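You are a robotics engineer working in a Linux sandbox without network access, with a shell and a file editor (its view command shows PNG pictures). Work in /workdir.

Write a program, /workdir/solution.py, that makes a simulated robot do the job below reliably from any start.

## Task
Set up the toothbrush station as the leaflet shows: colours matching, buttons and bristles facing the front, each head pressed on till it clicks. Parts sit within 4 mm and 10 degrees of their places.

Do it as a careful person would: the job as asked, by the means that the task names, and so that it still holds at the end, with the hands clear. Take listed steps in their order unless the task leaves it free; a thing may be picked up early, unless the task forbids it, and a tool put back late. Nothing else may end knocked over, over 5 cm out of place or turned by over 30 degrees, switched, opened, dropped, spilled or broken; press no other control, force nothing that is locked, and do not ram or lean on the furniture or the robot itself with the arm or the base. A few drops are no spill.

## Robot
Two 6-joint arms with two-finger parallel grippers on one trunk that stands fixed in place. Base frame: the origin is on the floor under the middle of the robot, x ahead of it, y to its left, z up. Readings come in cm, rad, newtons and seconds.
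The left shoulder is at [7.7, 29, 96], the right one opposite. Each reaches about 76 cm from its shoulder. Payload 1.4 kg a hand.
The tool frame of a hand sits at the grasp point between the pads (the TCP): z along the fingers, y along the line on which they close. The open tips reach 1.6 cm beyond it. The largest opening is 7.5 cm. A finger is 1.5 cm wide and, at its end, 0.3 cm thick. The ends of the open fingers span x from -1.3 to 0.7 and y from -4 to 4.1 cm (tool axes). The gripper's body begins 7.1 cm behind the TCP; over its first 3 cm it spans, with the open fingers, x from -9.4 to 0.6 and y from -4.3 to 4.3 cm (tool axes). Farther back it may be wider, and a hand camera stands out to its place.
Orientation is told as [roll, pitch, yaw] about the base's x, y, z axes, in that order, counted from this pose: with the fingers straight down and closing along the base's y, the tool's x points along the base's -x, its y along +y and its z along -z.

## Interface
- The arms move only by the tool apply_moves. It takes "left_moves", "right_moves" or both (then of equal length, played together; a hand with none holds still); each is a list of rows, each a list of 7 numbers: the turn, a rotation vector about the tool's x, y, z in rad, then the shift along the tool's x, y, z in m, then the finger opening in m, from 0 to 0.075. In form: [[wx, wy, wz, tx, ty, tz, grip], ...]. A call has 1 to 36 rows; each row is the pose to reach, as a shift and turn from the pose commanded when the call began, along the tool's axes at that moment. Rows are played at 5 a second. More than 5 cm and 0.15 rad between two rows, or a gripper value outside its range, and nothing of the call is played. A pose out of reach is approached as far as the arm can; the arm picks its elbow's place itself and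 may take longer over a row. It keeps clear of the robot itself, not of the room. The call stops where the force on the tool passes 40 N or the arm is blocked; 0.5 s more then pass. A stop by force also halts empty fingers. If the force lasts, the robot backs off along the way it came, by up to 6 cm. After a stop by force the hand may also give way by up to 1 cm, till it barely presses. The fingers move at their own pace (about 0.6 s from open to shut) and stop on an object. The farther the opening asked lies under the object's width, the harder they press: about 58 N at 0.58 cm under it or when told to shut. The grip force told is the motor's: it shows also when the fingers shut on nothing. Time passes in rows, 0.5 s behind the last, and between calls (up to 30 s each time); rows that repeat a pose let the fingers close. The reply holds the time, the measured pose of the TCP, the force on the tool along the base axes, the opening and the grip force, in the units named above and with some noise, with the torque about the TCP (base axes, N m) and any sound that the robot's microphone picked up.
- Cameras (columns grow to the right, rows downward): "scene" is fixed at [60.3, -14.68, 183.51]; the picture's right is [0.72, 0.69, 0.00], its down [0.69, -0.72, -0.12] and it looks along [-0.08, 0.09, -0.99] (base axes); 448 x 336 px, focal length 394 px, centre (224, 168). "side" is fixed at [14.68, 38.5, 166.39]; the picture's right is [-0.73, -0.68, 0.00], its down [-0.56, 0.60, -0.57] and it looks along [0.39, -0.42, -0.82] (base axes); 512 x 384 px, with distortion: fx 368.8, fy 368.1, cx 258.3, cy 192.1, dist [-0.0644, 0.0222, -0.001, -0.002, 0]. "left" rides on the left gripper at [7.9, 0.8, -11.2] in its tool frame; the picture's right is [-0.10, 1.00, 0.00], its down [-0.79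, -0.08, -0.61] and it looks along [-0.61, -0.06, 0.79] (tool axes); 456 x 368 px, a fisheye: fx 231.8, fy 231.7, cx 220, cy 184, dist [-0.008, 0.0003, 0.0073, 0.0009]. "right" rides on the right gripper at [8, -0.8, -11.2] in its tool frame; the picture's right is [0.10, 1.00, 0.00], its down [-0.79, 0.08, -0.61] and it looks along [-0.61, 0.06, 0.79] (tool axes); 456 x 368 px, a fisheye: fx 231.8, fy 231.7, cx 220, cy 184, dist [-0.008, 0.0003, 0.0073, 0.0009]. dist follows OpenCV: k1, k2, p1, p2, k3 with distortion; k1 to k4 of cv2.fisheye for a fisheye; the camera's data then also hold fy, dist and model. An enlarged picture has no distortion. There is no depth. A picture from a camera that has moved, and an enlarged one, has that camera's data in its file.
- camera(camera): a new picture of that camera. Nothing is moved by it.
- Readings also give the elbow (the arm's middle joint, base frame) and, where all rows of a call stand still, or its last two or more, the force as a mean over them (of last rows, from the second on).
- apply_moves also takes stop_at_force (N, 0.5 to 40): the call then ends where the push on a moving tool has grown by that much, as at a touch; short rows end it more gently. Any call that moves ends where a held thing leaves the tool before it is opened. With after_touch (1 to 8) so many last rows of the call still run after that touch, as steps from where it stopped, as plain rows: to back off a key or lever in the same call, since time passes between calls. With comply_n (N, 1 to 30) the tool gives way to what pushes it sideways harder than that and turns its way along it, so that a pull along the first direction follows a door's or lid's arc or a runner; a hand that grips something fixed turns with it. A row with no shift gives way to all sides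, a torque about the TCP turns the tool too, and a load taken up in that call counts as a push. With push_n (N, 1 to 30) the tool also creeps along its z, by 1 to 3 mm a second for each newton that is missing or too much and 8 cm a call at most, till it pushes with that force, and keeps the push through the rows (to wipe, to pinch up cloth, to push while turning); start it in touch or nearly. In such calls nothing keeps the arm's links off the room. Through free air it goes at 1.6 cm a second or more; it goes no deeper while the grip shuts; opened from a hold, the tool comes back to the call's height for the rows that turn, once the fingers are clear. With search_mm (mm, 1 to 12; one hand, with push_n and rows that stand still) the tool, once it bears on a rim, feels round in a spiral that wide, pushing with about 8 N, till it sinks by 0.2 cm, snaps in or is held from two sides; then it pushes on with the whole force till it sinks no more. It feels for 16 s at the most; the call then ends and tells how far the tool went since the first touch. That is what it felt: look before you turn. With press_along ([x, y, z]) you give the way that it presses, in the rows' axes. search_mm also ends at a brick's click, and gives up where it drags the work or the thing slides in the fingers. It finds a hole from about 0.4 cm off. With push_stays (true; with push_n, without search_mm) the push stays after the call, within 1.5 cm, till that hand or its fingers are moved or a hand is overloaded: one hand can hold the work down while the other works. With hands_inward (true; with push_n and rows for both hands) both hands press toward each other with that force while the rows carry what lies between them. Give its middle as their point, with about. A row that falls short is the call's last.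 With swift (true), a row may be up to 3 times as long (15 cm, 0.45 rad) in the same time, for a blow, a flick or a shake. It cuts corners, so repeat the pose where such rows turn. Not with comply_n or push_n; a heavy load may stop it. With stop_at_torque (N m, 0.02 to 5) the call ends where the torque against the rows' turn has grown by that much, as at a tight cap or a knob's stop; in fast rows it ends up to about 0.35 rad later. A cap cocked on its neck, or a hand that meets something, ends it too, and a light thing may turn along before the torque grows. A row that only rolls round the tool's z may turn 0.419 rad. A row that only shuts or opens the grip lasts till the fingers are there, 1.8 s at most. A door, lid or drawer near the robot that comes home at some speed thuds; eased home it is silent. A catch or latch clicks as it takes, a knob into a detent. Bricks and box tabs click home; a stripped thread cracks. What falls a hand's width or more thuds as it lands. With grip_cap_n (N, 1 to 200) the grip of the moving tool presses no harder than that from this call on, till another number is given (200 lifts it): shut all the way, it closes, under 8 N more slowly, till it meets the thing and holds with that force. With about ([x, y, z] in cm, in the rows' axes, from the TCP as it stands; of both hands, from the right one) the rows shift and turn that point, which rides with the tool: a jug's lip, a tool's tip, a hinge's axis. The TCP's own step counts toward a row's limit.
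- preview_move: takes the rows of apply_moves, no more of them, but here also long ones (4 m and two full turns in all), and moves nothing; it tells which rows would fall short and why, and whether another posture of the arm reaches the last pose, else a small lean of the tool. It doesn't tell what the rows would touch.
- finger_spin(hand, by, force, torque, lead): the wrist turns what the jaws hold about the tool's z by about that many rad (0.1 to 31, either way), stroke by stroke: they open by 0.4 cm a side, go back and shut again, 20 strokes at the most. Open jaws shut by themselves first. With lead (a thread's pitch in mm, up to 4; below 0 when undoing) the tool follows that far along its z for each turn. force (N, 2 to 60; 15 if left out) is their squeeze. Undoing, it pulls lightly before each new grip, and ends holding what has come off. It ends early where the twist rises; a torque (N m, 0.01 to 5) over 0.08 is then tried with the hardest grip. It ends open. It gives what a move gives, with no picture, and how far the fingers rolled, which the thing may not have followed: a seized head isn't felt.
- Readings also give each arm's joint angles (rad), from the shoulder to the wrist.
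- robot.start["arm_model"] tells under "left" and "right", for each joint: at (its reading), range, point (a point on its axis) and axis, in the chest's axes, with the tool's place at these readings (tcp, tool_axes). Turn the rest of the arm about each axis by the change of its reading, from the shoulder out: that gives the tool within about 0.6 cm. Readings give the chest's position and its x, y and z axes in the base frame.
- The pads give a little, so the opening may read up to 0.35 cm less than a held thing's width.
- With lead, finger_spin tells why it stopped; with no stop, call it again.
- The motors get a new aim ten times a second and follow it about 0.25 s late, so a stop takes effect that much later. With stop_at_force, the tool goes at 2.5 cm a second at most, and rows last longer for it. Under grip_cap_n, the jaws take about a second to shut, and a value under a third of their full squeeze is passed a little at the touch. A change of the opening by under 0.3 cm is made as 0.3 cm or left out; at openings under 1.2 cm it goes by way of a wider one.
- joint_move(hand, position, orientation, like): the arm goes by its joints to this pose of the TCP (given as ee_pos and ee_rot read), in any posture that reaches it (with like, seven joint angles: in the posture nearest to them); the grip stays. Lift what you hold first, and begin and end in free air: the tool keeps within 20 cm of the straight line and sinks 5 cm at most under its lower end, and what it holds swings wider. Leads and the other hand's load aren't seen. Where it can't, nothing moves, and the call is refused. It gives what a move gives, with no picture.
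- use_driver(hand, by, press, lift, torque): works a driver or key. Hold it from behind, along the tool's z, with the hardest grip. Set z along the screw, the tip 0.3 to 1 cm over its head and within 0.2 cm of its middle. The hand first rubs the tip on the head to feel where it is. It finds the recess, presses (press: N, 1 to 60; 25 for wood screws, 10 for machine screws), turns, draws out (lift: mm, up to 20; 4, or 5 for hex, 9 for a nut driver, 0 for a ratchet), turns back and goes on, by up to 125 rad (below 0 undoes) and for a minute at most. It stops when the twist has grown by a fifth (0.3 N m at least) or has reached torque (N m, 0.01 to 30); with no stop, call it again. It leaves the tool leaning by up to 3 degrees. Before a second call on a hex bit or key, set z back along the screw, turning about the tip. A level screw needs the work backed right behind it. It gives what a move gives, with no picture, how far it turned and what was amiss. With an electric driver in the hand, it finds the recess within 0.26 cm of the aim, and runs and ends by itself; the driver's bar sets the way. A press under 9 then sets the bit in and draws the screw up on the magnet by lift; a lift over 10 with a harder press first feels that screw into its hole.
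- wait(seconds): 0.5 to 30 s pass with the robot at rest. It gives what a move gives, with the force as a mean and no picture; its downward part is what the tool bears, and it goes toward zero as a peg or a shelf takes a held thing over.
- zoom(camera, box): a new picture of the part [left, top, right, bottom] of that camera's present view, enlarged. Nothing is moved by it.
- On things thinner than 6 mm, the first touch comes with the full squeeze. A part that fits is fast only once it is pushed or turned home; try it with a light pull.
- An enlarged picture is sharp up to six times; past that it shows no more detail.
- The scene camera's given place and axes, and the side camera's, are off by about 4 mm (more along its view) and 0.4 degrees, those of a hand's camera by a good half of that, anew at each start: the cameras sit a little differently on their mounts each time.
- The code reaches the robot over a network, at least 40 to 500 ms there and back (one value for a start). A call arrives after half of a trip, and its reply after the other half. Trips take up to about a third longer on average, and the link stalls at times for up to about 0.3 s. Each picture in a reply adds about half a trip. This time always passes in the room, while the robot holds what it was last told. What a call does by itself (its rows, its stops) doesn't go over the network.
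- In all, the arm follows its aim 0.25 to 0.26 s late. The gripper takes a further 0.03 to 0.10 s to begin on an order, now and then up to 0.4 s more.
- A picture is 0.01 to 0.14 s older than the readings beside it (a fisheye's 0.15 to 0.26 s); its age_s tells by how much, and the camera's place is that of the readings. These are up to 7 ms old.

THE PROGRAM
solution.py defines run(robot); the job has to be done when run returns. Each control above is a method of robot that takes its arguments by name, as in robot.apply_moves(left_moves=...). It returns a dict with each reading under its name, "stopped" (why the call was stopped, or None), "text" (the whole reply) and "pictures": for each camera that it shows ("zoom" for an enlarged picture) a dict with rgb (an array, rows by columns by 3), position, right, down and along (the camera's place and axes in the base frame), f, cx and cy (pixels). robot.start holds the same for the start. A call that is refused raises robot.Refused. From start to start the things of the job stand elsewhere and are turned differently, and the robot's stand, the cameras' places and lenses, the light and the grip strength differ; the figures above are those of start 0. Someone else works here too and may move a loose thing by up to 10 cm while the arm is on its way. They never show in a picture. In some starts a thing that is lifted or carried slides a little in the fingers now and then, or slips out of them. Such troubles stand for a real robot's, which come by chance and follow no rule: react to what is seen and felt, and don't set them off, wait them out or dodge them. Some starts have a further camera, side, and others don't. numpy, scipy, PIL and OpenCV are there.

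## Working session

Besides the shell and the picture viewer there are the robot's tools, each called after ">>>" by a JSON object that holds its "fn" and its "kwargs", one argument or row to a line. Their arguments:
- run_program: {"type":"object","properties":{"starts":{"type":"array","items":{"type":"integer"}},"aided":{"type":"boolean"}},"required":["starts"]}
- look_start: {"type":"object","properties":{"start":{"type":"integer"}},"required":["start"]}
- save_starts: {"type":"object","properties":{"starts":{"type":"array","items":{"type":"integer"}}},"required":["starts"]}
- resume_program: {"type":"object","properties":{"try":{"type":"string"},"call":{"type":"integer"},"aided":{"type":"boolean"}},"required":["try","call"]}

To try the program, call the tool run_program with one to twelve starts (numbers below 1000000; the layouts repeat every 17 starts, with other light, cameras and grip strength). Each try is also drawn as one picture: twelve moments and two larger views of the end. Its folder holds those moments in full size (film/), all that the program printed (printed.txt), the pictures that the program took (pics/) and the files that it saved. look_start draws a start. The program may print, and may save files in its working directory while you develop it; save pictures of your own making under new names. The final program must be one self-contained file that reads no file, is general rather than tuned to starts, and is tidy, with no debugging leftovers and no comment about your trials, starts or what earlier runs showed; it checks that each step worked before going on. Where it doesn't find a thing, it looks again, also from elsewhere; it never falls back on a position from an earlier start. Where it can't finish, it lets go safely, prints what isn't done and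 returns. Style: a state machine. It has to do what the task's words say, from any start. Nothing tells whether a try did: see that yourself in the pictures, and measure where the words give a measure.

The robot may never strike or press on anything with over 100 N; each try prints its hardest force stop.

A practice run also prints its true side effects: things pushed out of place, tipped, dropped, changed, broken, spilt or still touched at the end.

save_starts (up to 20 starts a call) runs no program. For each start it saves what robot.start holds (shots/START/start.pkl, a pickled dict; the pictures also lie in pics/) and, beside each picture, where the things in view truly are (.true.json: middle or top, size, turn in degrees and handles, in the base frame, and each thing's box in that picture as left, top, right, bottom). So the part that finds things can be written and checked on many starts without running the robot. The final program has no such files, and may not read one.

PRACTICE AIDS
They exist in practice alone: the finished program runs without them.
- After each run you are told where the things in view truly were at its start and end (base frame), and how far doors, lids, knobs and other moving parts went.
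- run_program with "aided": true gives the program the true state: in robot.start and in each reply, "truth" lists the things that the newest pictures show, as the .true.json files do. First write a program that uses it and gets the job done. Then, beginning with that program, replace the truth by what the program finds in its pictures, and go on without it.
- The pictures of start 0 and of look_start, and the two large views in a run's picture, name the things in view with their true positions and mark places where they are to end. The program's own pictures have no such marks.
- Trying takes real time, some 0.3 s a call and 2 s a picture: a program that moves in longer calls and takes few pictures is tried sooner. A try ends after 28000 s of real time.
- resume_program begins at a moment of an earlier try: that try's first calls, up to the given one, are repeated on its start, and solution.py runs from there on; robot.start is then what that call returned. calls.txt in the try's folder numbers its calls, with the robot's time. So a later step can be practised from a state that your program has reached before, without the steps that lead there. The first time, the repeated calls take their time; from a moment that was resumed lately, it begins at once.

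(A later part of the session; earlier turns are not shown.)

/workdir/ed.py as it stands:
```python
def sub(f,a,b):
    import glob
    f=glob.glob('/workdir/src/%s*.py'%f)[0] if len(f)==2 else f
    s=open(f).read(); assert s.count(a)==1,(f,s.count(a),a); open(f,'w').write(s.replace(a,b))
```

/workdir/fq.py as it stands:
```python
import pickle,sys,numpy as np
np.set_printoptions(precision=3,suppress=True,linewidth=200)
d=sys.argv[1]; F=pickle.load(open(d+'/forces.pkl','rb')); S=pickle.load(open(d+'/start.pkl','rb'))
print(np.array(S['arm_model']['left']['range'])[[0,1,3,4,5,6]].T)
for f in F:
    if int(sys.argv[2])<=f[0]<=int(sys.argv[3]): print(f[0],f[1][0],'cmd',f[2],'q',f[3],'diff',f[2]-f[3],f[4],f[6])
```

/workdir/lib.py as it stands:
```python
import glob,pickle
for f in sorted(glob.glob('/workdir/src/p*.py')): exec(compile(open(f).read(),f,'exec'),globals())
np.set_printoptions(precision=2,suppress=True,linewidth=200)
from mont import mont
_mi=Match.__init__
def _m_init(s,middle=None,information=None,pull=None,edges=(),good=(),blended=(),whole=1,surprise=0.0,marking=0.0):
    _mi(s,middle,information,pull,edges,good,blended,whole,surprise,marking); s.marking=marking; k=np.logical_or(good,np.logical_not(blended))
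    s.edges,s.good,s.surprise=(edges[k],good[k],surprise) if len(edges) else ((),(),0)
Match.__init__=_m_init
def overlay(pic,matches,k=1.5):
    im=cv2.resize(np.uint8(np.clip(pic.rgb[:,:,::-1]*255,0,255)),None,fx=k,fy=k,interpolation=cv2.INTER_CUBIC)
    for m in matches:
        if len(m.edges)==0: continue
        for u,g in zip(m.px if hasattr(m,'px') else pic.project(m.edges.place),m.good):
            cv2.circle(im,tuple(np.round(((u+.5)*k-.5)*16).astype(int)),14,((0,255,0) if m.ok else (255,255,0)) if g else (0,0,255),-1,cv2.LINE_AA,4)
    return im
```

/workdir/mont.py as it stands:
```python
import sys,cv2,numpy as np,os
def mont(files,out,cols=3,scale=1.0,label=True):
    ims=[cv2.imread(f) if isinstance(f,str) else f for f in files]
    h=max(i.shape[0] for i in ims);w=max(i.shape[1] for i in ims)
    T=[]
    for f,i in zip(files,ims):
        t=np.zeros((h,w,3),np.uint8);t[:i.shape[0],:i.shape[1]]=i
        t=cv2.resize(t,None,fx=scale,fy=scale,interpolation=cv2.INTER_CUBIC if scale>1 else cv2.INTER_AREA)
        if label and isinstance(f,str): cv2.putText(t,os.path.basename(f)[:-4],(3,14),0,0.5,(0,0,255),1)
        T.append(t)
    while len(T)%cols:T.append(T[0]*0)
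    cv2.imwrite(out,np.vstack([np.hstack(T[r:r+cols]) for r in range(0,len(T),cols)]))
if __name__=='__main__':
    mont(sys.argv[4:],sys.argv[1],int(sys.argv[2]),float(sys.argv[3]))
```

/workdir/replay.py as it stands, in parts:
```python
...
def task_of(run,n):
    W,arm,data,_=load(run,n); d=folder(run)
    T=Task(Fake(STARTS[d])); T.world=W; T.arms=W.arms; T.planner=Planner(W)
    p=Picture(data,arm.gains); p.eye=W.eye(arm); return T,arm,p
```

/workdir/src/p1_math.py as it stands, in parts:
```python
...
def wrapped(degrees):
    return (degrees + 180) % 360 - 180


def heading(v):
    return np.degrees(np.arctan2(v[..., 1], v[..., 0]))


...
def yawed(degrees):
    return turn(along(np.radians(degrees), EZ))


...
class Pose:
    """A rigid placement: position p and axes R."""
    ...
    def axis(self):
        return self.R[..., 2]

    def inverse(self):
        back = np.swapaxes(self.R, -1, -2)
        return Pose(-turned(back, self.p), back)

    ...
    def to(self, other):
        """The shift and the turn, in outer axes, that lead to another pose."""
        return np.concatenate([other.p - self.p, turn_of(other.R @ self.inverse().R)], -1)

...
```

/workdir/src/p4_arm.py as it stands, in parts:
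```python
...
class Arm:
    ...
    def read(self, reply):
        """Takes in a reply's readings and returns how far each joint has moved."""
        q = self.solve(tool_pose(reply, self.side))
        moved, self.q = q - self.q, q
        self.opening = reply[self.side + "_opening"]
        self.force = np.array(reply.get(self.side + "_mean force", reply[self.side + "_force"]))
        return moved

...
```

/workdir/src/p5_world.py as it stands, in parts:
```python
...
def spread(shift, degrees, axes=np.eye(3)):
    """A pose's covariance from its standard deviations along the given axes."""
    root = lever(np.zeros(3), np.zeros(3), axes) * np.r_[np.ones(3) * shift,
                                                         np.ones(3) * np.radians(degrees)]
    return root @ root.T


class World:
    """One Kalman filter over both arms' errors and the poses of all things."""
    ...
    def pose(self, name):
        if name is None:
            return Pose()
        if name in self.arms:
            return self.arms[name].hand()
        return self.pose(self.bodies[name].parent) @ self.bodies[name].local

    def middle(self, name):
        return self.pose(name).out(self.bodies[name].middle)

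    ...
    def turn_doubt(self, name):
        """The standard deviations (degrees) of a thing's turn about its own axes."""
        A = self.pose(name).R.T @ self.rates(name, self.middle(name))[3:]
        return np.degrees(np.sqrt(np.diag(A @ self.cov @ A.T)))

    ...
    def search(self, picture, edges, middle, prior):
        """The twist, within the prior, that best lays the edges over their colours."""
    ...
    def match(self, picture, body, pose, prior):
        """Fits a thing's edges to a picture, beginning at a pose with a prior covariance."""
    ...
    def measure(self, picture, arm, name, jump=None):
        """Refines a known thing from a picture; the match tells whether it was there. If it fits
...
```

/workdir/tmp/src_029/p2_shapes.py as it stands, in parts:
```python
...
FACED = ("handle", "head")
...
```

```bash
cd /workdir && cp -r src tmp/src_030; grep -n -E '^== |^   (plan|held|misfit)|SETBACK|head-y d|snap' runs/030_start84/log.txt | sed -n '/head-y/,$p' | sed -E 's/ cpu[0-9]+ real[0-9]+//; s/(v[0-9]+ #[0-9]+ .) .*(\*head-y:[^ ]+).*(head-y d)/\1 \2 \3/' | cut -c1-190 | grep -v -E '^[0-9]+:  #' | head -90
```

```text
113:== SEARCH #80 head-y
116:v034 #83 r *head-y:0.81/1/122 head-y d[ 1.8  0.4 -0.6] T[ 3 -1  0] yaw -176/10 tilt 1/0
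118:== SEARCH #83 timer
123:== SEARCH #86 beaker
128:== PLAN #89 
129:   plan pH left h5.5 p75 y0 None
130:== FETCH #89 pH
146:   held [-0.2  -0.01  5.42] planned [-0.29  0.    5.48] [ 0.01 -0.32 -1.16]
147:== CARRY #104 pH
150:== ALIGN #106 pH
158:   misfit [0.15 3.07 0.54] [-0.92 -1.19 30.75] doubt 0.33  True
159:== INSERT #113 pH
186:   misfit [ 0.09 -0.07  0.51] [ 0.8  -0.3  -0.71] doubt 0.76  True
187:== RELEASE #126 pH
195:   misfit [0.13 0.05 0.12] [ 1.02 -0.73  0.54] doubt 0.70  True
196:== PLAN #132 
197:   plan tH left h5.5 p75 y0 None
198:== FETCH #132 tH
214:   held [-0.27 -0.01  5.75] planned [-0.29  0.    5.48] [ 0.01 -0.94  0.56]
215:== CARRY #147 tH
218:== ALIGN #149 tH
222:   misfit [0.19 3.13 1.32] [-1.87  0.37 31.32] doubt 0.44  True
223:== INSERT #152 tH
252:   misfit [0.09 0.06 0.19] [ 0.92 -0.13  0.63] doubt 0.79  True
253:== RELEASE #166 tH
261:   misfit [0.08 0.05 0.09] [ 0.61 -0.49  0.49] doubt 0.51  True
262:== PLAN #172 
263:   plan yH left h9.9 p85 y10 None
264:== FETCH #172 yH
280:   held [-0.09 -0.01  9.64] planned [-0.29 -0.05  9.93] [-0.09  0.55 -3.73]
281:== CARRY #187 yH
284:== ALIGN #189 yH
288:   misfit [0.13 3.28 0.48] [-0.96 -0.85 32.77] doubt 0.40  True
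289:== INSERT #192 yH
318:   misfit [ 0.03 -0.11  0.21] [-0.33  0.05 -1.14] doubt 0.79  True
319:== RELEASE #206 yH
327:   misfit [0.04 0.05 0.07] [0.41 0.03 0.46] doubt 0.47  True
328:== PLAN #212 
329:   plan ring-t right h1.6 p40 y60 None
330:== FETCH #212 ring-t
344:   held [-0.4  -0.71  1.43] planned [-0.32 -0.56  1.58] [0.21 0.1  0.06]
345:== CARRY #225 ring-t
348:== ALIGN #227 ring-t
356:   misfit [0.08 3.85 0.54] [ 0.54  0.57 38.5 ] doubt 1.20  True
357:== INSERT #234 ring-t
377:   misfit [0.69 0.3  2.05] [4.76 4.98 2.96] doubt 1.21  True
378:== RELEASE #244 ring-t
386:   misfit [ 0.03 -0.01  0.15] [-0.23  0.22 -0.08] doubt 0.24  True
387:== REVIEW #250 tH
393:== PLAN #254 
394:   plan ring-y right h1.6 p25 y0 None
395:== FETCH #254 ring-y
408:   held [-0.18  0.01  1.75] planned [-0.42  0.    1.65] [-0.03 -1.72 -0.43]
409:== CARRY #266 ring-y
412:== ALIGN #268 ring-y
420:   misfit [0.12 3.81 0.27] [ 1.05 -0.62 38.12] doubt 0.30  True
421:== INSERT #275 ring-y
461:   misfit [ 0.06 -0.11  0.33] [ 0.33  0.46 -1.14] doubt 0.68  True
462:== RELEASE #295 ring-y
470:   misfit [0.03 0.01 0.04] [0.16 0.3  0.1 ] doubt 0.24  True
471:== REVIEW #301 yH
477:== PLAN #305 
478:   plan ring-p right h1.6 p30 y-40 None
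479:== FETCH #305 ring-p
493:   held [-0.38  0.32  1.53] planned [-0.38  0.32  1.64] [ 0.15 -0.09 -0.04]
494:== CARRY #318 ring-p
497:== ALIGN #320 ring-p
505:   misfit [0.09 3.73 0.35] [-0.04  0.88 37.32] doubt 1.00  True
506:== INSERT #327 ring-p
524:   misfit [0.31 0.21 0.69] [2.3  2.04 2.05] doubt 1.02  True
525:== RELEASE #336 ring-p
533:   misfit [ 0.01 -0.    0.09] [-0.04  0.14 -0.04] doubt 0.24  True
534:== REVIEW #342 pH
540:== PLAN #346 
541:   plan head-p right h2.5 p30 y20 None
542:== FETCH #346 head-p
558:   held [-0.19 -0.05  2.58] planned [-0.28 -0.1   2.52] [ 0.09 -0.22  0.39]
559:== CARRY #361 head-p
562:== ALIGN #363 head-p
570:   misfit [0.08 2.82 0.28] [-0.63  0.51 28.24] doubt 0.29  True
571:== INSERT #370 head-p
614:   misfit [0.41 0.67 1.45] [3.23 2.6  6.66] doubt 0.71  True
615:== PRESS #391 head-p
634:   misfit [0.1  0.12 0.23] [-0.21 -0.94  1.19] doubt 0.74 snap True
635:== RELEASE #400 head-p
643:   misfit [0.02 0.06 0.26] [-0.15  0.12  0.62] doubt 0.26 snap True
644:== REVIEW #406 pH
650:== PLAN #410 
651:   plan head-t right h2.3 p55 y-10 None
652:== FETCH #410 head-t
```

```bash
cd /workdir && grep -n -E '^== |^   (plan|held|misfit)|SETBACK|head-y d' runs/030_start84/log.txt | sed -n '/plan head-y/,$p' | sed -E 's/ cpu[0-9]+ real[0-9]+//; s/(v[0-9]+ #[0-9]+ .) .*(\*head-y:[^ ]+).*(head-y d)/\1 \2 \3/' | cut -c1-170 | head -75; grep -E 'head-y (True|False)' runs/030_start84/log.txt | head -3; grep -E 'head-y d' runs/030_start84/log.txt | head -3 | cut -c1-250; cd runs/030_start84; python3 ../../mont.py ../../tmp/m.png 3 0.7 v032.jpg v033.jpg v034.jpg
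```

```text
749:   plan head-y right h2.5 p25 y-80 None
750:== FETCH #468 head-y
754:v110 #472 r *head-y:0.71/2/76 head-y d[ 0. -0. -0.] T[2 0 0] yaw -176/10 tilt 0/0
758:v111 #476 r *head-y:0.86/1/100 head-y d[-0.  0. -0.] T[2 0 0] yaw -176/10 tilt 0/0
765:v112 #483 r *head-y:0.70/3/54 head-y d[-1.5  3.5 -9.5] T[ 1  2 -9] yaw -174/12 tilt 2/0
766:   held [-0.07  0.2   3.28] planned [ 0.04 -0.25  2.54] [-1.79 -1.93 -1.94]
767:== CARRY #483 head-y
771:== ALIGN #486 head-y
773:v113 #488 r *head-y:0.82/3/50 head-y d[-0.2 -0.1  1.9] T[ 0 -3 -7] yaw -0/-175 tilt 0/2 yH d[ 0.4  3.5 -2.6] T[ 1  3 -2] yaw -1/-1 tilt 1/0
774:v114 #489 l *head-y:0.61/1/92 head-y d[-1.2  2.9  6.6] T[-1 -1  0] yaw -1/-175 tilt 2/2 yH d[ 0.2 -0.9  3. ] T[1 2 1] yaw 4/-1 tilt 2/0
777:v115 #492 r *head-y:0.75/5/51 head-y d[-1.5  0.8  0.4] T[-2 -2  1] yaw 1/-174 tilt 1/1 yH d[-1.2 -0.1 -0.5] T[0 2 1] yaw 2/-1 tilt 3/0
778:v116 #493 l *head-y:0.56/2/93 head-y d[ 0.  0. -0.] T[-2 -1  1] yaw 1/-174 tilt 1/1 yH d[-0.1 -0.1  2.3] T[0 2 3] yaw -0/-1 tilt 3/0
781:v117 #496 r *head-y:0.59/1/68 head-y d[-0.4 -0.1  0.4] T[-2 -1  1] yaw 1/-175 tilt 0/0 yH d[ 0.4  0.3 -0.8] T[0 2 2] yaw -2/-1 tilt 2/0
782:v118 #497 l *head-y:0.58/3/96 head-y d[-0.   0.5 -0.5] T[-2 -1  1] yaw 1/-175 tilt 0/0 yH d[ 0.  -0.   0.1] T[0 2 2] yaw -2/-1 tilt 2/0
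783:   misfit [0.05 3.13 0.11] [-0.21  0.47 31.35] doubt 0.42  True
784:== INSERT #497 head-y
807:   misfit [0.46 0.92 1.35] [1.76 4.26 9.23] doubt 0.84  True
808:== PRESS #508 head-y
845:   misfit [ 0.08 -0.17  0.43] [ 0.49 -0.62 -1.69] doubt 0.68  True
846:== RELEASE #526 head-y
852:v119 #531 r *head-y:0.68/5/100 head-y d[ 1.5 -1.1 -6.4] T[-3  0  0] yaw -178/-174 tilt 1/0 yH d[-2.7  0.4  0.4] T[-3  2  2] yaw -7/0 tilt 3/0
853:v120 #532 l *head-y:0.87/2/127 head-y d[-0.   0.2  0.3] T[-3  0  0] yaw -177/-174 tilt 1/0 yH d[ 0.2 -0.1  0.2] T[-2  2  3] yaw -6/0 tilt 3/0
854:   misfit [ 0.48 -0.17  1.04] [ 4.75 -0.33 -1.7 ] doubt 0.54  True
855:== REVIEW #532 yH
861:== PLAN #536 
862:   plan head-y right h2.9 p25 y-170 (array([38.22, -7.65, 75.27]), array([0., 0., 1.]))
863:== FETCH #536 head-y
866:v122 #539 r *head-y:0.97/3/147 head-y d[ 0.3 -0.   0.3] T[-1 -1  0] yaw -172/-174 tilt 0/0
870:v123 #543 r *head-y:0.97/2/154 head-y d[-0.4 -0.   0.3] T[-2 -1  0] yaw -172/-174 tilt 0/0
875:   held [0.26 0.08 3.04] planned [0.25 0.04 2.94] [-0.   -0.01  7.57]
876:== TWIST #547 head-y
882:!!!! SETBACK a move was out of the right arm's reach
883:== RECOVER #551 head-y
884:== RELEASE #551 head-y
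889:!!!! SETBACK a move was out of the right arm's reach
890:== RECOVER #554 head-y
893:== PLAN #556 
894:   plan head-y left h2.9 p35 y0 None
895:== FETCH #556 head-y
899:v124 #560 l *head-y:0.92/3/79 head-y d[ 2.9  0.2 -6.7] T[ 0 -2  0] yaw -93/-95 tilt 2/0
903:v125 #564 l *head-y:0.88/1/40 head-y d[0.  0.  0.1] T[ 0 -2  0] yaw -93/-95 tilt 2/0
908:   held [-0.32 -0.02  3.13] planned [-0.34  0.    2.89] [ 0.01 -0.09  3.76]
909:== TWIST #568 head-y
916:== PRESS #573 head-y
949:   misfit [ 0.03 -0.38  0.52] [-0.28  0.15 -3.83] doubt 1.65  True
950:== RELEASE #589 head-y
956:v126 #594 l *head-y:0.87/1/166 head-y d[ 0.3 -0.7 -4.7] T[ 0 -1  2] yaw -5/-8 tilt 0/1 yH d[ 0.1 -1.1 -0.1] T[0 0 2] yaw 0/95 tilt 2/0
957:   misfit [0.04 0.04 0.15] [0.25 0.24 0.41] doubt 0.39  True
958:== REVIEW #594 yH
967:== PLAN #601 
968:   plan yH right h5.9 p60 y0 None
969:== FETCH #601 yH
984:   held [-0.79  0.    5.94] planned [-0.86  0.    5.89] [-0.03 -0.27  0.49]
985:== CARRY #615 yH
988:== ALIGN #617 yH
996:   misfit [0.23 3.19 0.38] [ 2.07  1.1  31.92] doubt 0.33  True
997:== INSERT #624 yH
1036:   misfit [0.09 0.08 0.21] [ 0.88 -0.28  0.78] doubt 0.69  True
1037:== RELEASE #643 yH
1045:   misfit [0.08 0.02 0.27] [ 0.78 -0.22  0.2 ] doubt 0.43  True
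1046:== PLAN #649 
1047:   plan head-y right h2.5 p25 y10 None
1048:== FETCH #649 head-y
1052:v138 #653 r *head-y:0.67/1/179 head-y d[-0.4  0.1 -0.1] T[ 1 -3  0] yaw -3/-102 tilt 1/0
1056:v139 #657 r *head-y:0.75/1/163 head-y d[-0.1  0.   0.1] T[ 1 -3  0] yaw -3/-102 tilt 1/0
1061:   held [-0.37 -0.06  2.42] planned [-0.25 -0.04  2.54] [-0.05  0.27 -0.12]
1062:== TWIST #661 head-y
1066:== PRESS #663 head-y
1095:   misfit [0.18 0.04 0.21] [-1.43 -1.1   0.43] doubt 1.00  True
1096:== RELEASE #677 head-y
1102:v140 #682 r *head-y:0.97/1/162 head-y d[-0.2  1.4 -3.6] T[ 1 -3  1] yaw -101/-98 tilt 1/1 yH d[0.2 1.7 0. ] T[ 1 -1  1] yaw 2/4 tilt 0/0
1103:   misfit [0.09 0.14 0.73] [-0.92 -0.22  1.39] doubt 0.79  True
1104:== REVIEW #682 yH
1109:== PLAN #685 
1110:   plan timer right h6.1 p45 y-230 None
    head-y False [ 53.36 -26.14  78.77] [0. 0. 1.] [-0.98 -0.18 -0.  ]
    head-y True [ 53.49 -26.11  78.81] [ 0.01 -0.02  1.  ] [-1.   -0.09  0.01]
    head-y True (array([0.03, 0.05, 0.83]), array([-97.66]))
v034 #83 r f703 hand 0.17 0.17 board:1.00/1/40 *head-y:0.81/1/122 timer:0.91/1/33 head-t:1.00/1/63 head-y d[ 1.8  0.4 -0.6] T[ 3 -1  0] yaw -176/10 tilt 1/0
v110 #472 r f1204 hand 0.16 0.13 *head-y:0.71/2/76 head-y d[ 0. -0. -0.] T[2 0 0] yaw -176/10 tilt 0/0
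v111 #476 r f879 hand 0.04 0.03 *head-y:0.86/1/100 head-y d[-0.  0. -0.] T[2 0 0] yaw -176/10 tilt 0/0
```

View /workdir/tmp/m.png

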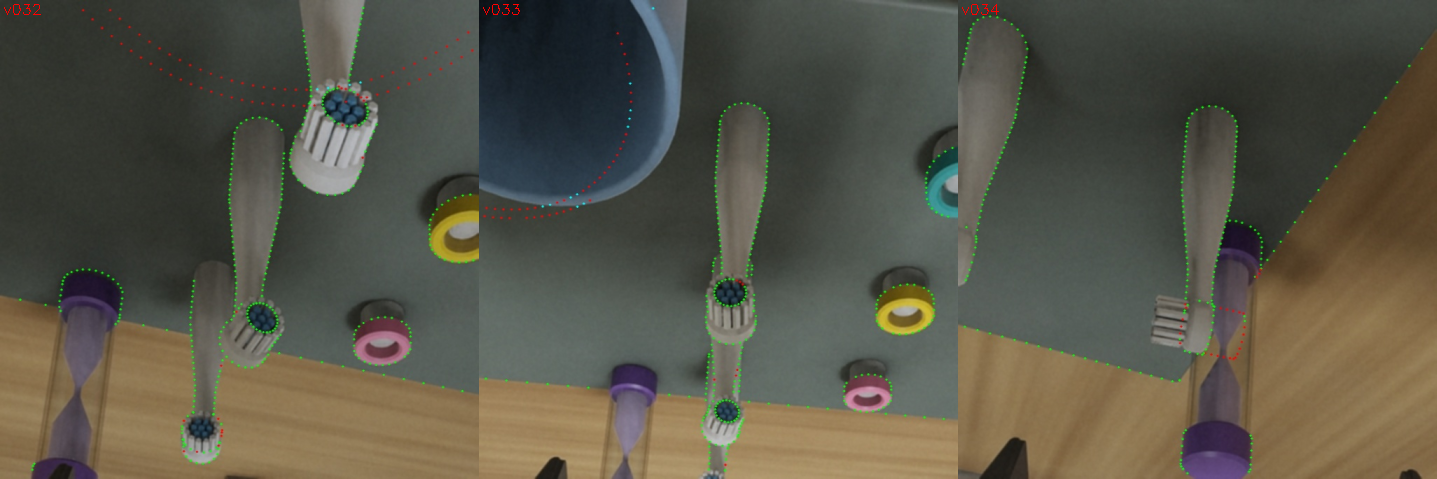

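```bash
cd /workdir && cat > hy5.py <<'E'
import sys
from replay import *
_ch=World.choose
def ch(self,body,matches,vague):
    b=_ch(self,body,matches,vague)
    print('   ',vague,'->',b,'lead %.0f'%body.lead)
    for m in matches:
        if m.middle is not None: print('      yaw %4.0f up %.1f fit %d/%d mark %.0f merit %.0f ok %d'%(heading(m.middle.R[:,0]),m.middle.axis[2],m.fitted,m.count,m.marking,m.merit,m.ok))
    return b
World.choose=ch
run=sys.argv[1]; name=sys.argv[2]; lead=float(sys.argv[3])
for n in map(int,sys.argv[4:]):
    T,arm,p=task_of(run,n); b=T.world.bodies[name]; b.lead=lead; b.gripped=b.local; before=b.local
    m=T.measure(arm,p,[name])[0]; print(n,arm.side,m.fitted,m.count,m.quality,before.to(b.local),T.world.turn_doubt(name))
E
python3 hy5.py 30:84 'head for the yellow handle' 0 34 110 111;  cd runs/030_start84; python3 ../../mont.py ../../tmp/m.png 4 0.55 v110.jpg v111.jpg v112.jpg v113.jpg v114.jpg v116.jpg v138.jpg v139.jpg
```

```text
    True -> 0 lead 33
      yaw -175 up 1.0 fit 98/122 mark -8 merit 58 ok 1
      yaw -162 up 0.9 fit 64/111 mark -11 merit -6 ok 0
      yaw -163 up 1.0 fit 62/116 mark -9 merit -10 ok 0
      yaw -162 up 1.0 fit 49/118 mark -9 merit -37 ok 0
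      yaw  -87 up 1.0 fit 85/123 mark -11 merit 25 ok 1
      yaw  -44 up 1.0 fit 38/114 mark -11 merit -60 ok 0
      yaw   48 up 1.0 fit 54/116 mark 3 merit -3 ok 0
      yaw   54 up 1.0 fit 49/118 mark 4 merit -13 ok 0
      yaw  116 up 1.0 fit 52/114 mark 6 merit 1 ok 0
      yaw  124 up 1.0 fit 54/106 mark 6 merit 14 ok 0
      yaw -126 up -1.0 fit 42/93 mark -14 merit -36 ok 0
      yaw  152 up -1.0 fit 35/111 mark -0 merit -42 ok 0
      yaw   85 up -0.9 fit 46/104 mark -4 merit -21 ok 0
      yaw   71 up -1.0 fit 57/117 mark -1 merit -4 ok 0
      yaw   24 up -1.0 fit 42/89 mark -10 merit -24 ok 0
      yaw  -41 up -1.0 fit 38/128 mark -15 merit -82 ok 0
      yaw  -85 up -0.9 fit 48/135 mark -14 merit -66 ok 0
      yaw -153 up -0.9 fit 47/110 mark -8 merit -32 ok 0
34 right 98 122 0.8032786885245902 [ 0.12  0.15 -0.05  0.02  0.01 -0.09] [0.85 0.4  1.89]
    True -> 6 lead 79
      yaw -176 up 1.0 fit 54/76 mark -7 merit 18 ok 1
      yaw -170 up 1.0 fit 57/78 mark -8 merit 19 ok 1
      yaw -169 up 1.0 fit 58/78 mark -9 merit 21 ok 1
      yaw -129 up 1.0 fit 75/124 mark -7 merit 11 ok 1
      yaw  -84 up 1.0 fit 77/139 mark -9 merit -3 ok 0
      yaw  -38 up 1.0 fit 59/121 mark -5 merit -13 ok 0
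      yaw   10 up 1.0 fit 109/128 mark 5 merit 100 ok 1
      yaw   48 up 1.0 fit 91/137 mark -1 merit 43 ok 1
      yaw  100 up 1.0 fit 39/75 mark 6 merit 16 ok 0
      yaw  147 up 1.0 fit 20/77 mark -9 merit -55 ok 0
110 right 109 128 0.8515625 [ 0.05 -0.19 -0.   -0.01  0.01 -3.05] [0.35 0.33 0.85]
    True -> 6 lead 73
      yaw -176 up 1.0 fit 86/100 mark -8 merit 57 ok 1
      yaw -168 up 1.0 fit 92/106 mark -8 merit 61 ok 1
      yaw -168 up 1.0 fit 91/106 mark -8 merit 59 ok 1
      yaw -136 up 1.0 fit 103/149 mark -6 merit 45 ok 1
      yaw  -96 up 1.0 fit 39/118 mark -9 merit -58 ok 0
      yaw  -32 up 1.0 fit 46/132 mark -9 merit -58 ok 0
      yaw    9 up 1.0 fit 158/174 mark -4 merit 134 ok 1
      yaw   45 up 1.0 fit 92/111 mark 5 merit 83 ok 1
      yaw   97 up 1.0 fit 81/95 mark -4 merit 59 ok 1
      yaw  141 up 1.0 fit 76/87 mark -9 merit 48 ok 1
111 right 158 174 0.9080459770114943 [ 0.   -0.01 -0.01 -0.01  0.01 -3.06] [0.26 0.25 0.96]
```

View /workdir/tmp/m.png

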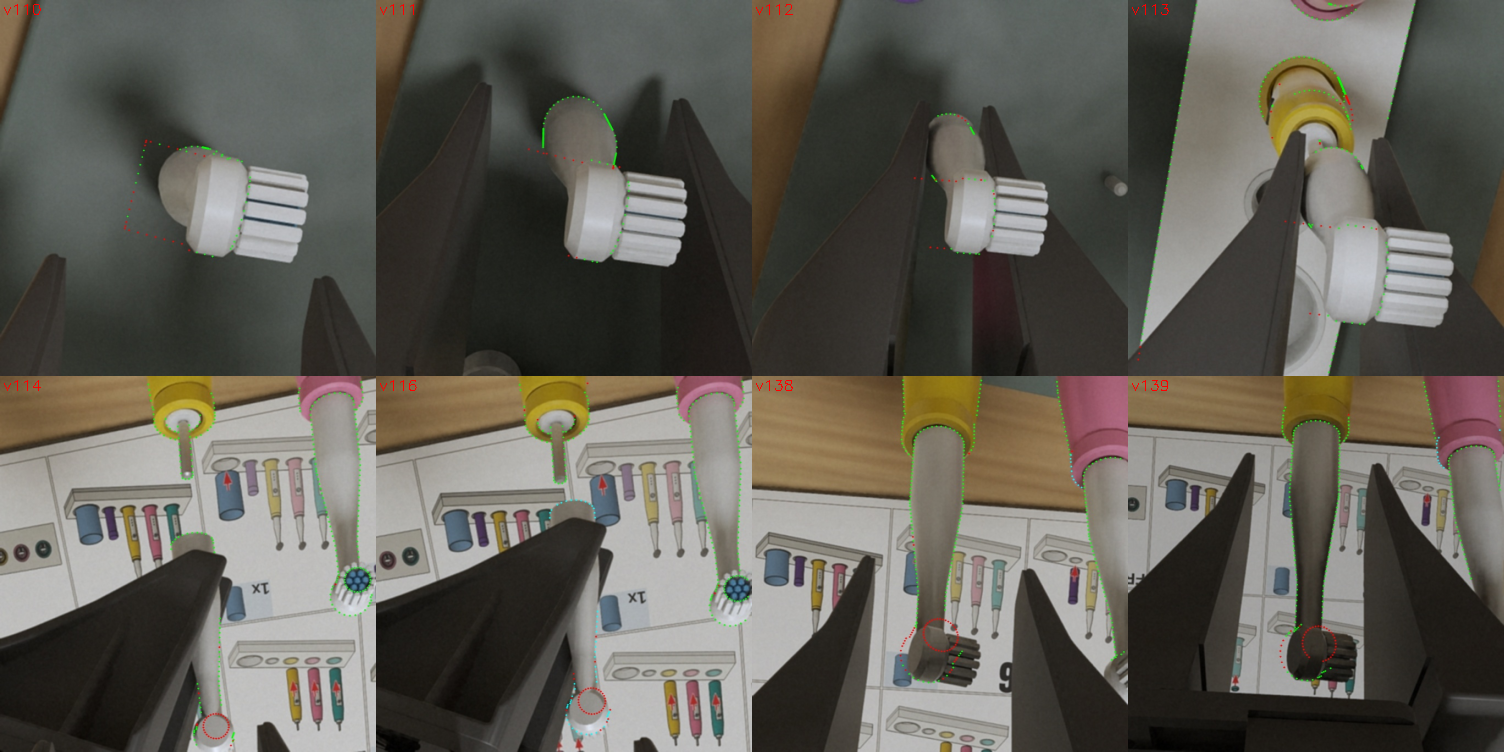

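```bash
cd /workdir && python3 - <<'E'
from ed import sub
sub('p5','''                                 for change in changes[1:]]
            best = self.choose''','''                                 for change in changes[1:]]
            leader = max(range(len(matches)), key=lambda k: (matches[k].count > 0, matches[k].merit))
            for spin in SPINS[1:] if body.kind in FACED and matches[leader].quality > 0.5 else ():
                turned_round = matches[leader].middle @ Pose(-body.middle) @ spin
                matches.append(self.match(picture, body, turned_round, spread(0.05, [1, 1, 15], turned_round.R)))
                changes.append(changes[leader] @ spin)
            best = self.choose''')
sub('p5','''        spins = [Pose(R=yawed(a)) for a in (range(0, 360, 45) if self.kind in FACED else [0])]
''','''        spins = SPINS if self.kind in FACED else SPINS[:1]
''')
sub('p5','''SAFE_LEAD = 25
''','''SAFE_LEAD = 25
SPINS = [Pose(R=yawed(degrees)) for degrees in range(0, 360, 45)]
''')
E
python3 hy5.py 30:84 'head for the yellow handle' 0 34 | tail -9; python3 hy5.py 30:84 'head for the yellow handle' 33 110 111 112 113 114 116 138 139 | grep -v '^      '
cat > fl.py <<'E'
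import sys,re,time
from replay import *
def short(n):
    w=n.split(); return w[0]+'-'+w[3][0] if len(w)>3 else w[0][0]+'H' if len(w)==2 else n
tot=0; t0=time.time()
for d in sorted(glob.glob('runs/%s_start*'%sys.argv[1]))[int(sys.argv[2])::2]:
    run='%d:%s'%(int(d[5:8]),d.split('start')[1]); st=''
    for l in open(d+'/log.txt'):
        if l.startswith('== '): st=l.split()[1]
        if not re.match(r'v\d\d\d',l): continue
        n=int(l[1:4])
        for s,q in re.findall(r'\*(head-.|.H):([\d.]+)/',l):
            e=re.search(r' %s d\[[^\]]*\] T\[([^\]]*)\] yaw (-?\d+)/(-?\d+) tilt (\d+)/(\d+)'%s,l)
            if not e or not(0.4<float(q)<0.85 or st=='SEARCH'): continue
            T,arm,p=task_of(run,n); W=T.world; name=[k for k in W.bodies if short(k)==s]
            if not name: continue
            b=W.bodies[name[0]]; b.lead=26; b.gripped=b.local
            m=T.measure(arm,p,[b.name])[0]; P=W.pose('station').inverse()@W.pose(b.name); tot+=1
            y=heading(P.R[:,0]); old,true=int(e.group(2)),int(e.group(3))
            if int(e.group(5))<30 and (abs(wrapped(y-old))>12 or abs(wrapped(y-true))>15): print(run,st,'v%d'%n,s,'q',q,'-> %.2f'%m.quality,'yaw old',old,'new %.0f'%y,'true',true,'lead %.0f'%b.lead,'' if abs(wrapped(y-true))<15 else 'BAD' if abs(wrapped(old-true))<15 else 'still',flush=True)
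print(tot,time.time()-t0)
E
(OMP_NUM_THREADS=1 timeout 560 python3 fl.py '0[23][08]' 0 > tmp/fl0.txt 2>&1 &  OMP_NUM_THREADS=1 timeout 560 python3 fl.py '0[23][08]' 1 > tmp/fl1.txt 2>&1; wait); cat tmp/fl0.txt tmp/fl1.txt | grep -v '^20:' | tail -70
```

```text
      yaw -153 up -0.9 fit 47/110 mark -8 merit -32 ok 0
      yaw -119 up 1.0 fit 89/125 mark -19 merit 15 ok 1
      yaw -109 up 1.0 fit 91/127 mark -17 merit 22 ok 1
      yaw  -34 up 1.0 fit 92/127 mark 5 merit 67 ok 1
      yaw    8 up 1.0 fit 101/101 mark 17 merit 136 ok 1
      yaw   37 up 1.0 fit 103/123 mark 11 merit 105 ok 1
      yaw   86 up 1.0 fit 105/120 mark 6 merit 102 ok 1
      yaw  136 up 1.0 fit 100/119 mark -4 merit 73 ok 1
34 right 101 101 1.0 [ 0.15  0.14 -0.09  0.01 -0.03  3.1 ] [0.98 0.39 1.89]
    False -> 6 lead 33
110 right 108 128 0.84375 [ 0.05 -0.19 -0.   -0.01  0.01 -3.04] [0.35 0.33 0.85]
111 right 86 100 0.86 [ 0. -0. -0. -0. -0.  0.] [0.14 0.13 0.62]
    False -> 9 lead 33
112 right 98 116 0.8448275862068966 [-0.36 -0.07  0.37 -1.29 -0.04  2.83] [0.41 0.39 3.59]
    False -> 0 lead 33
113 right 41 50 0.82 [ 0.08  0.04 -0.12 -0.   -0.01 -0.01] [0.36 0.29 3.15]
    False -> 9 lead 33
114 left 56 61 0.9180327868852459 [ 0.52 -0.04 -0.46  1.29  0.08 -2.86] [0.36 0.8  3.31]
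    False -> 9 lead 33
116 left 72 84 0.8571428571428571 [ 0.06 -0.01 -0.   -1.32 -0.04  2.85] [0.35 0.68 3.2 ]
    False -> 8 lead 33
138 right 161 173 0.930635838150289 [ 0.01  0.06 -0.03 -0.03 -0.   -1.75] [0.46 0.34 1.44]
    False -> 8 lead 33
139 right 153 158 0.9683544303797469 [-0.05  0.04  0.04 -0.03 -0.   -1.76] [0.48 0.35 1.89]
28:67 SEARCH v33 head-y q 0.90 -> 0.99 yaw old -20 new 11 true 10 lead 31 
28:77 ALIGN v112 head-t q 0.75 -> 0.78 yaw old 0 new -0 true -21 lead 26 still
28:77 ALIGN v114 head-t q 0.73 -> 0.85 yaw old 0 new 0 true -21 lead 26 still
28:77 ALIGN v116 head-t q 0.70 -> 0.80 yaw old 1 new 1 true -21 lead 26 still
28:77 ALIGN v118 head-t q 0.71 -> 0.80 yaw old 0 new 0 true -22 lead 26 still
28:77 ALIGN v120 head-t q 0.70 -> 0.81 yaw old 0 new 0 true -22 lead 26 still
28:77 ALIGN v122 head-t q 0.69 -> 0.79 yaw old 1 new 0 true -23 lead 26 still
28:77 ALIGN v124 head-t q 0.72 -> 0.86 yaw old 0 new 0 true -23 lead 26 still
28:77 ALIGN v126 head-t q 0.71 -> 0.82 yaw old 1 new 0 true -23 lead 26 still
28:77 ALIGN v128 head-t q 0.73 -> 0.81 yaw old 1 new 1 true -24 lead 26 still
28:77 ALIGN v130 head-t q 0.70 -> 0.85 yaw old 0 new 0 true -24 lead 26 still
28:77 ALIGN v132 head-t q 0.65 -> 0.83 yaw old 0 new -0 true -24 lead 26 still
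28:77 ALIGN v134 head-t q 0.67 -> 0.96 yaw old 0 new 0 true -24 lead 26 still
28:77 ALIGN v136 head-t q 0.69 -> 0.97 yaw old 0 new 0 true -24 lead 26 still
28:77 ALIGN v138 head-t q 0.65 -> 0.98 yaw old 0 new 0 true -24 lead 26 still
28:77 ALIGN v140 head-t q 0.72 -> 0.98 yaw old 0 new 0 true -25 lead 26 still
28:77 ALIGN v142 head-t q 0.70 -> 0.98 yaw old 0 new 0 true -25 lead 26 still
28:77 ALIGN v144 head-t q 0.71 -> 0.77 yaw old 0 new 0 true -25 lead 26 still
28:77 ALIGN v146 head-t q 0.69 -> 0.71 yaw old 0 new 0 true -25 lead 26 still
28:77 ALIGN v148 head-t q 0.69 -> 0.98 yaw old 0 new 0 true -25 lead 26 still
28:77 ALIGN v150 head-t q 0.69 -> 0.99 yaw old 0 new 0 true -25 lead 26 still
28:77 ALIGN v152 head-t q 0.70 -> 0.80 yaw old 0 new 0 true -25 lead 26 still
28:77 ALIGN v154 head-t q 0.68 -> 0.73 yaw old 0 new 0 true -25 lead 26 still
28:77 ALIGN v156 head-t q 0.65 -> 0.76 yaw old 0 new 0 true -25 lead 26 still
28:77 ALIGN v158 head-t q 0.68 -> 1.00 yaw old 0 new -0 true -25 lead 26 still
30:79 SEARCH v32 head-p q 0.45 -> 0.61 yaw old 147 new -10 true -8 lead 45 
30:79 ALIGN v60 pH q 0.77 -> 0.77 yaw old -58 new -58 true 160 lead 2 still
30:79 ALIGN v61 pH q 0.78 -> 0.78 yaw old -59 new -104 true 159 lead 0 still
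30:79 FETCH v74 pH q 0.78 -> 0.70 yaw old 151 new 135 true 148 lead 26 
315 523.5223755836487
28:68 SEARCH v175 head-y q 0.01 -> 0.72 yaw old -60 new -91 true -5 lead 18 still
30:84 SEARCH v34 head-y q 0.81 -> 1.00 yaw old -176 new 7 true 10 lead 34 
30:84 FETCH v110 head-y q 0.71 -> 0.84 yaw old -176 new 9 true 10 lead 26 
30:84 FETCH v112 head-y q 0.70 -> 0.84 yaw old -174 new 6 true 12 lead 26 
30:84 ALIGN v113 yH q 0.66 -> 0.84 yaw old -1 new -94 true -1 lead 26 BAD
30:84 ALIGN v113 head-y q 0.82 -> 0.82 yaw old 0 new -0 true -175 lead 26 still
30:84 ALIGN v114 head-y q 0.61 -> 0.92 yaw old -1 new 179 true -175 lead 26 
30:84 ALIGN v115 head-y q 0.75 -> 0.56 yaw old 1 new 0 true -174 lead 26 still
30:84 ALIGN v116 head-y q 0.56 -> 0.86 yaw old 1 new -179 true -174 lead 26 
30:84 ALIGN v117 head-y q 0.59 -> 0.59 yaw old 1 new 1 true -175 lead 26 still
30:84 ALIGN v118 head-y q 0.58 -> 0.89 yaw old 1 new -179 true -175 lead 26 
30:84 FETCH v138 head-y q 0.67 -> 0.93 yaw old -3 new -104 true -102 lead 26 
30:84 FETCH v139 head-y q 0.75 -> 0.97 yaw old -3 new -104 true -102 lead 26 
261 432.45759320259094
```

```bash
cd /workdir && python3 - <<'E'
import sys
sys.argv=['x','30:84','yellow handle','26','113']
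exec(open('hy5.py').read())
E
python3 fq.py runs/030_start84 547 554; sed -n '876,892p' runs/030_start84/log.txt | cut -c1-260
```

```text
    False -> 8 lead 26
      yaw   -0 up 1.0 fit 25/59 mark 0 merit -9 ok 0
      yaw   -1 up 1.0 fit 38/60 mark 0 merit 16 ok 1
      yaw    0 up 1.0 fit 49/71 mark 0 merit 27 ok 1
      yaw   45 up 1.0 fit 52/80 mark 0 merit 24 ok 1
      yaw   90 up 1.0 fit 54/97 mark 0 merit 11 ok 0
      yaw  136 up 1.0 fit 49/97 mark 0 merit 1 ok 0
      yaw -179 up 1.0 fit 51/93 mark 0 merit 9 ok 0
      yaw -138 up 1.0 fit 69/78 mark 0 merit 60 ok 1
      yaw  -91 up 1.0 fit 99/118 mark 0 merit 80 ok 1
      yaw  -45 up 1.0 fit 49/75 mark 0 merit 23 ok 1
113 right 99 118 0.8389830508474576 [-0.03 -0.79  0.09 -0.05 -0.05 -1.63] [0.24 0.24 4.8 ]
[[-2.583 -1.536  0.035 -1.536  0.035 -2.059]
 [ 3.019  2.059  3.054  1.536  3.107  2.059]]
547 r cmd [0.611 0.703 1.057 0.941 1.611 0.174] q [0.613 0.696 1.068 0.927 1.613 0.179] diff [-0.001  0.008 -0.011  0.014 -0.002 -0.005] [2.0, 2.1, 4.6] [0.03, 0.02, -0.02]
548 r cmd [0.615 0.69  1.107 0.955 1.623 0.175] q [0.615 0.673 1.113 0.9   1.617 0.18 ] diff [-0.     0.017 -0.006  0.056  0.005 -0.005] [2.1, 0.7, 10.1] [0.09, 0.05, 0.01]
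549 r cmd [ 0.58   0.704  1.089  0.991  1.382 -0.313] q [ 0.581  0.686  1.093  0.927  1.39  -0.297] diff [-0.001  0.018 -0.004  0.063 -0.007 -0.016] [-0.3, 0.0, 10.4] [-0.04, 0.02, -0.11]
550 r cmd [ 0.553  0.815  0.885  1.219  1.191 -0.837] q [ 0.552  0.801  0.881  1.167  1.195 -0.828] diff [ 0.001  0.013  0.005  0.052 -0.005 -0.009] [-0.3, -0.1, 7.4] [-0.02, -0.12, -0.07]
552 r cmd [ 0.541  0.961  0.582  1.478  1.105 -1.296] q [ 0.541  0.96   0.583  1.479  1.105 -1.301] diff [ 0.     0.001 -0.001 -0.001  0.     0.005] [-1.0, -1.7, 10.1] [0.01, -0.14, -0.06]
553 r cmd [ 0.541  0.961  0.582  1.478  1.105 -1.296] q [ 0.54   0.974  0.585  1.522  1.104 -1.304] diff [ 0.001 -0.013 -0.003 -0.044  0.001  0.008] [-3.3, -2.0, -0.7] [0.03, -0.01, 0.02]
== TWIST #547 head-y cpu140 real1038
  #548 t991 r n2 d1.73 g0.00  [47.13 -0.93 93.75] F [ 2.1  0.7 10.1] op 1.26 58.1   
      off [2.16 1.87 2.55] rot [ 0.6  -0.99 -0.01]
  #549 t998 r n32 d0.42 g0.00  [47.04 -0.99 93.7 ] F [-0.3  0.  10.4] op 1.26 57.8   
  #550 t1006 r n32 d0.15 g0.00  [47.02 -1.14 93.71] F [-0.3 -0.1  7.4] op 1.26 58.1   
  #551 t1012 r n32 d0.34 g0.00  [46.69 -1.28 93.67] F [-0.4 -0.9 10.2] op 1.26 57.6  {'right hand out of reach, approached as far as the arm can': 'row 28 (row 28: joint 4 at its end (1 is at the shoulder); short by 0.3 cm and 0.017 rad)'} 
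!!!! SETBACK a move was out of the right arm's reach
== RECOVER #551 head-y cpu140 real1063
== RELEASE #551 head-y cpu140 real1063
  #552 t1014 r n2 d0.00 g0.00  [46.68 -1.3  93.67] F [-1.  -1.7 10.1] op 1.26 58.1   
      off [-0.09 -0.19  0.01] rot [ 0.02 -0.04  0.26]
  #553 t1015 r n2 d0.00 g2.64 {'grip_cap_n': 200} [45.75 -1.89 92.92] F [-3.3 -2.  -0.7] op 2.68 0.0   
  #554 t1016 r n7 d4.32 g2.64  [45.46 -2.19 92.7 ] F [3.2 1.2 6.4] op 2.68 0.5  {'right hand out of reach, approached as far as the arm can': 'row 1 (row 1: joint 4 at its end (1 is at the shoulder); short by 0.6 cm and 0.035 rad)'} 
!!!! SETBACK a move was out of the right arm's reach
== RECOVER #554 head-y cpu140 real1067
  #555 t1018 l n4 d0.00 g3.80  [ 28.54  42.86 104.84] F [-0.7  0.1 -0.7] op 3.82 0.1   
  #556 t1019 r n4 d0.00 g2.64  [45.45 -2.18 92.7 ] F [2.  1.8 4.8] op 2.68 0.1   
```

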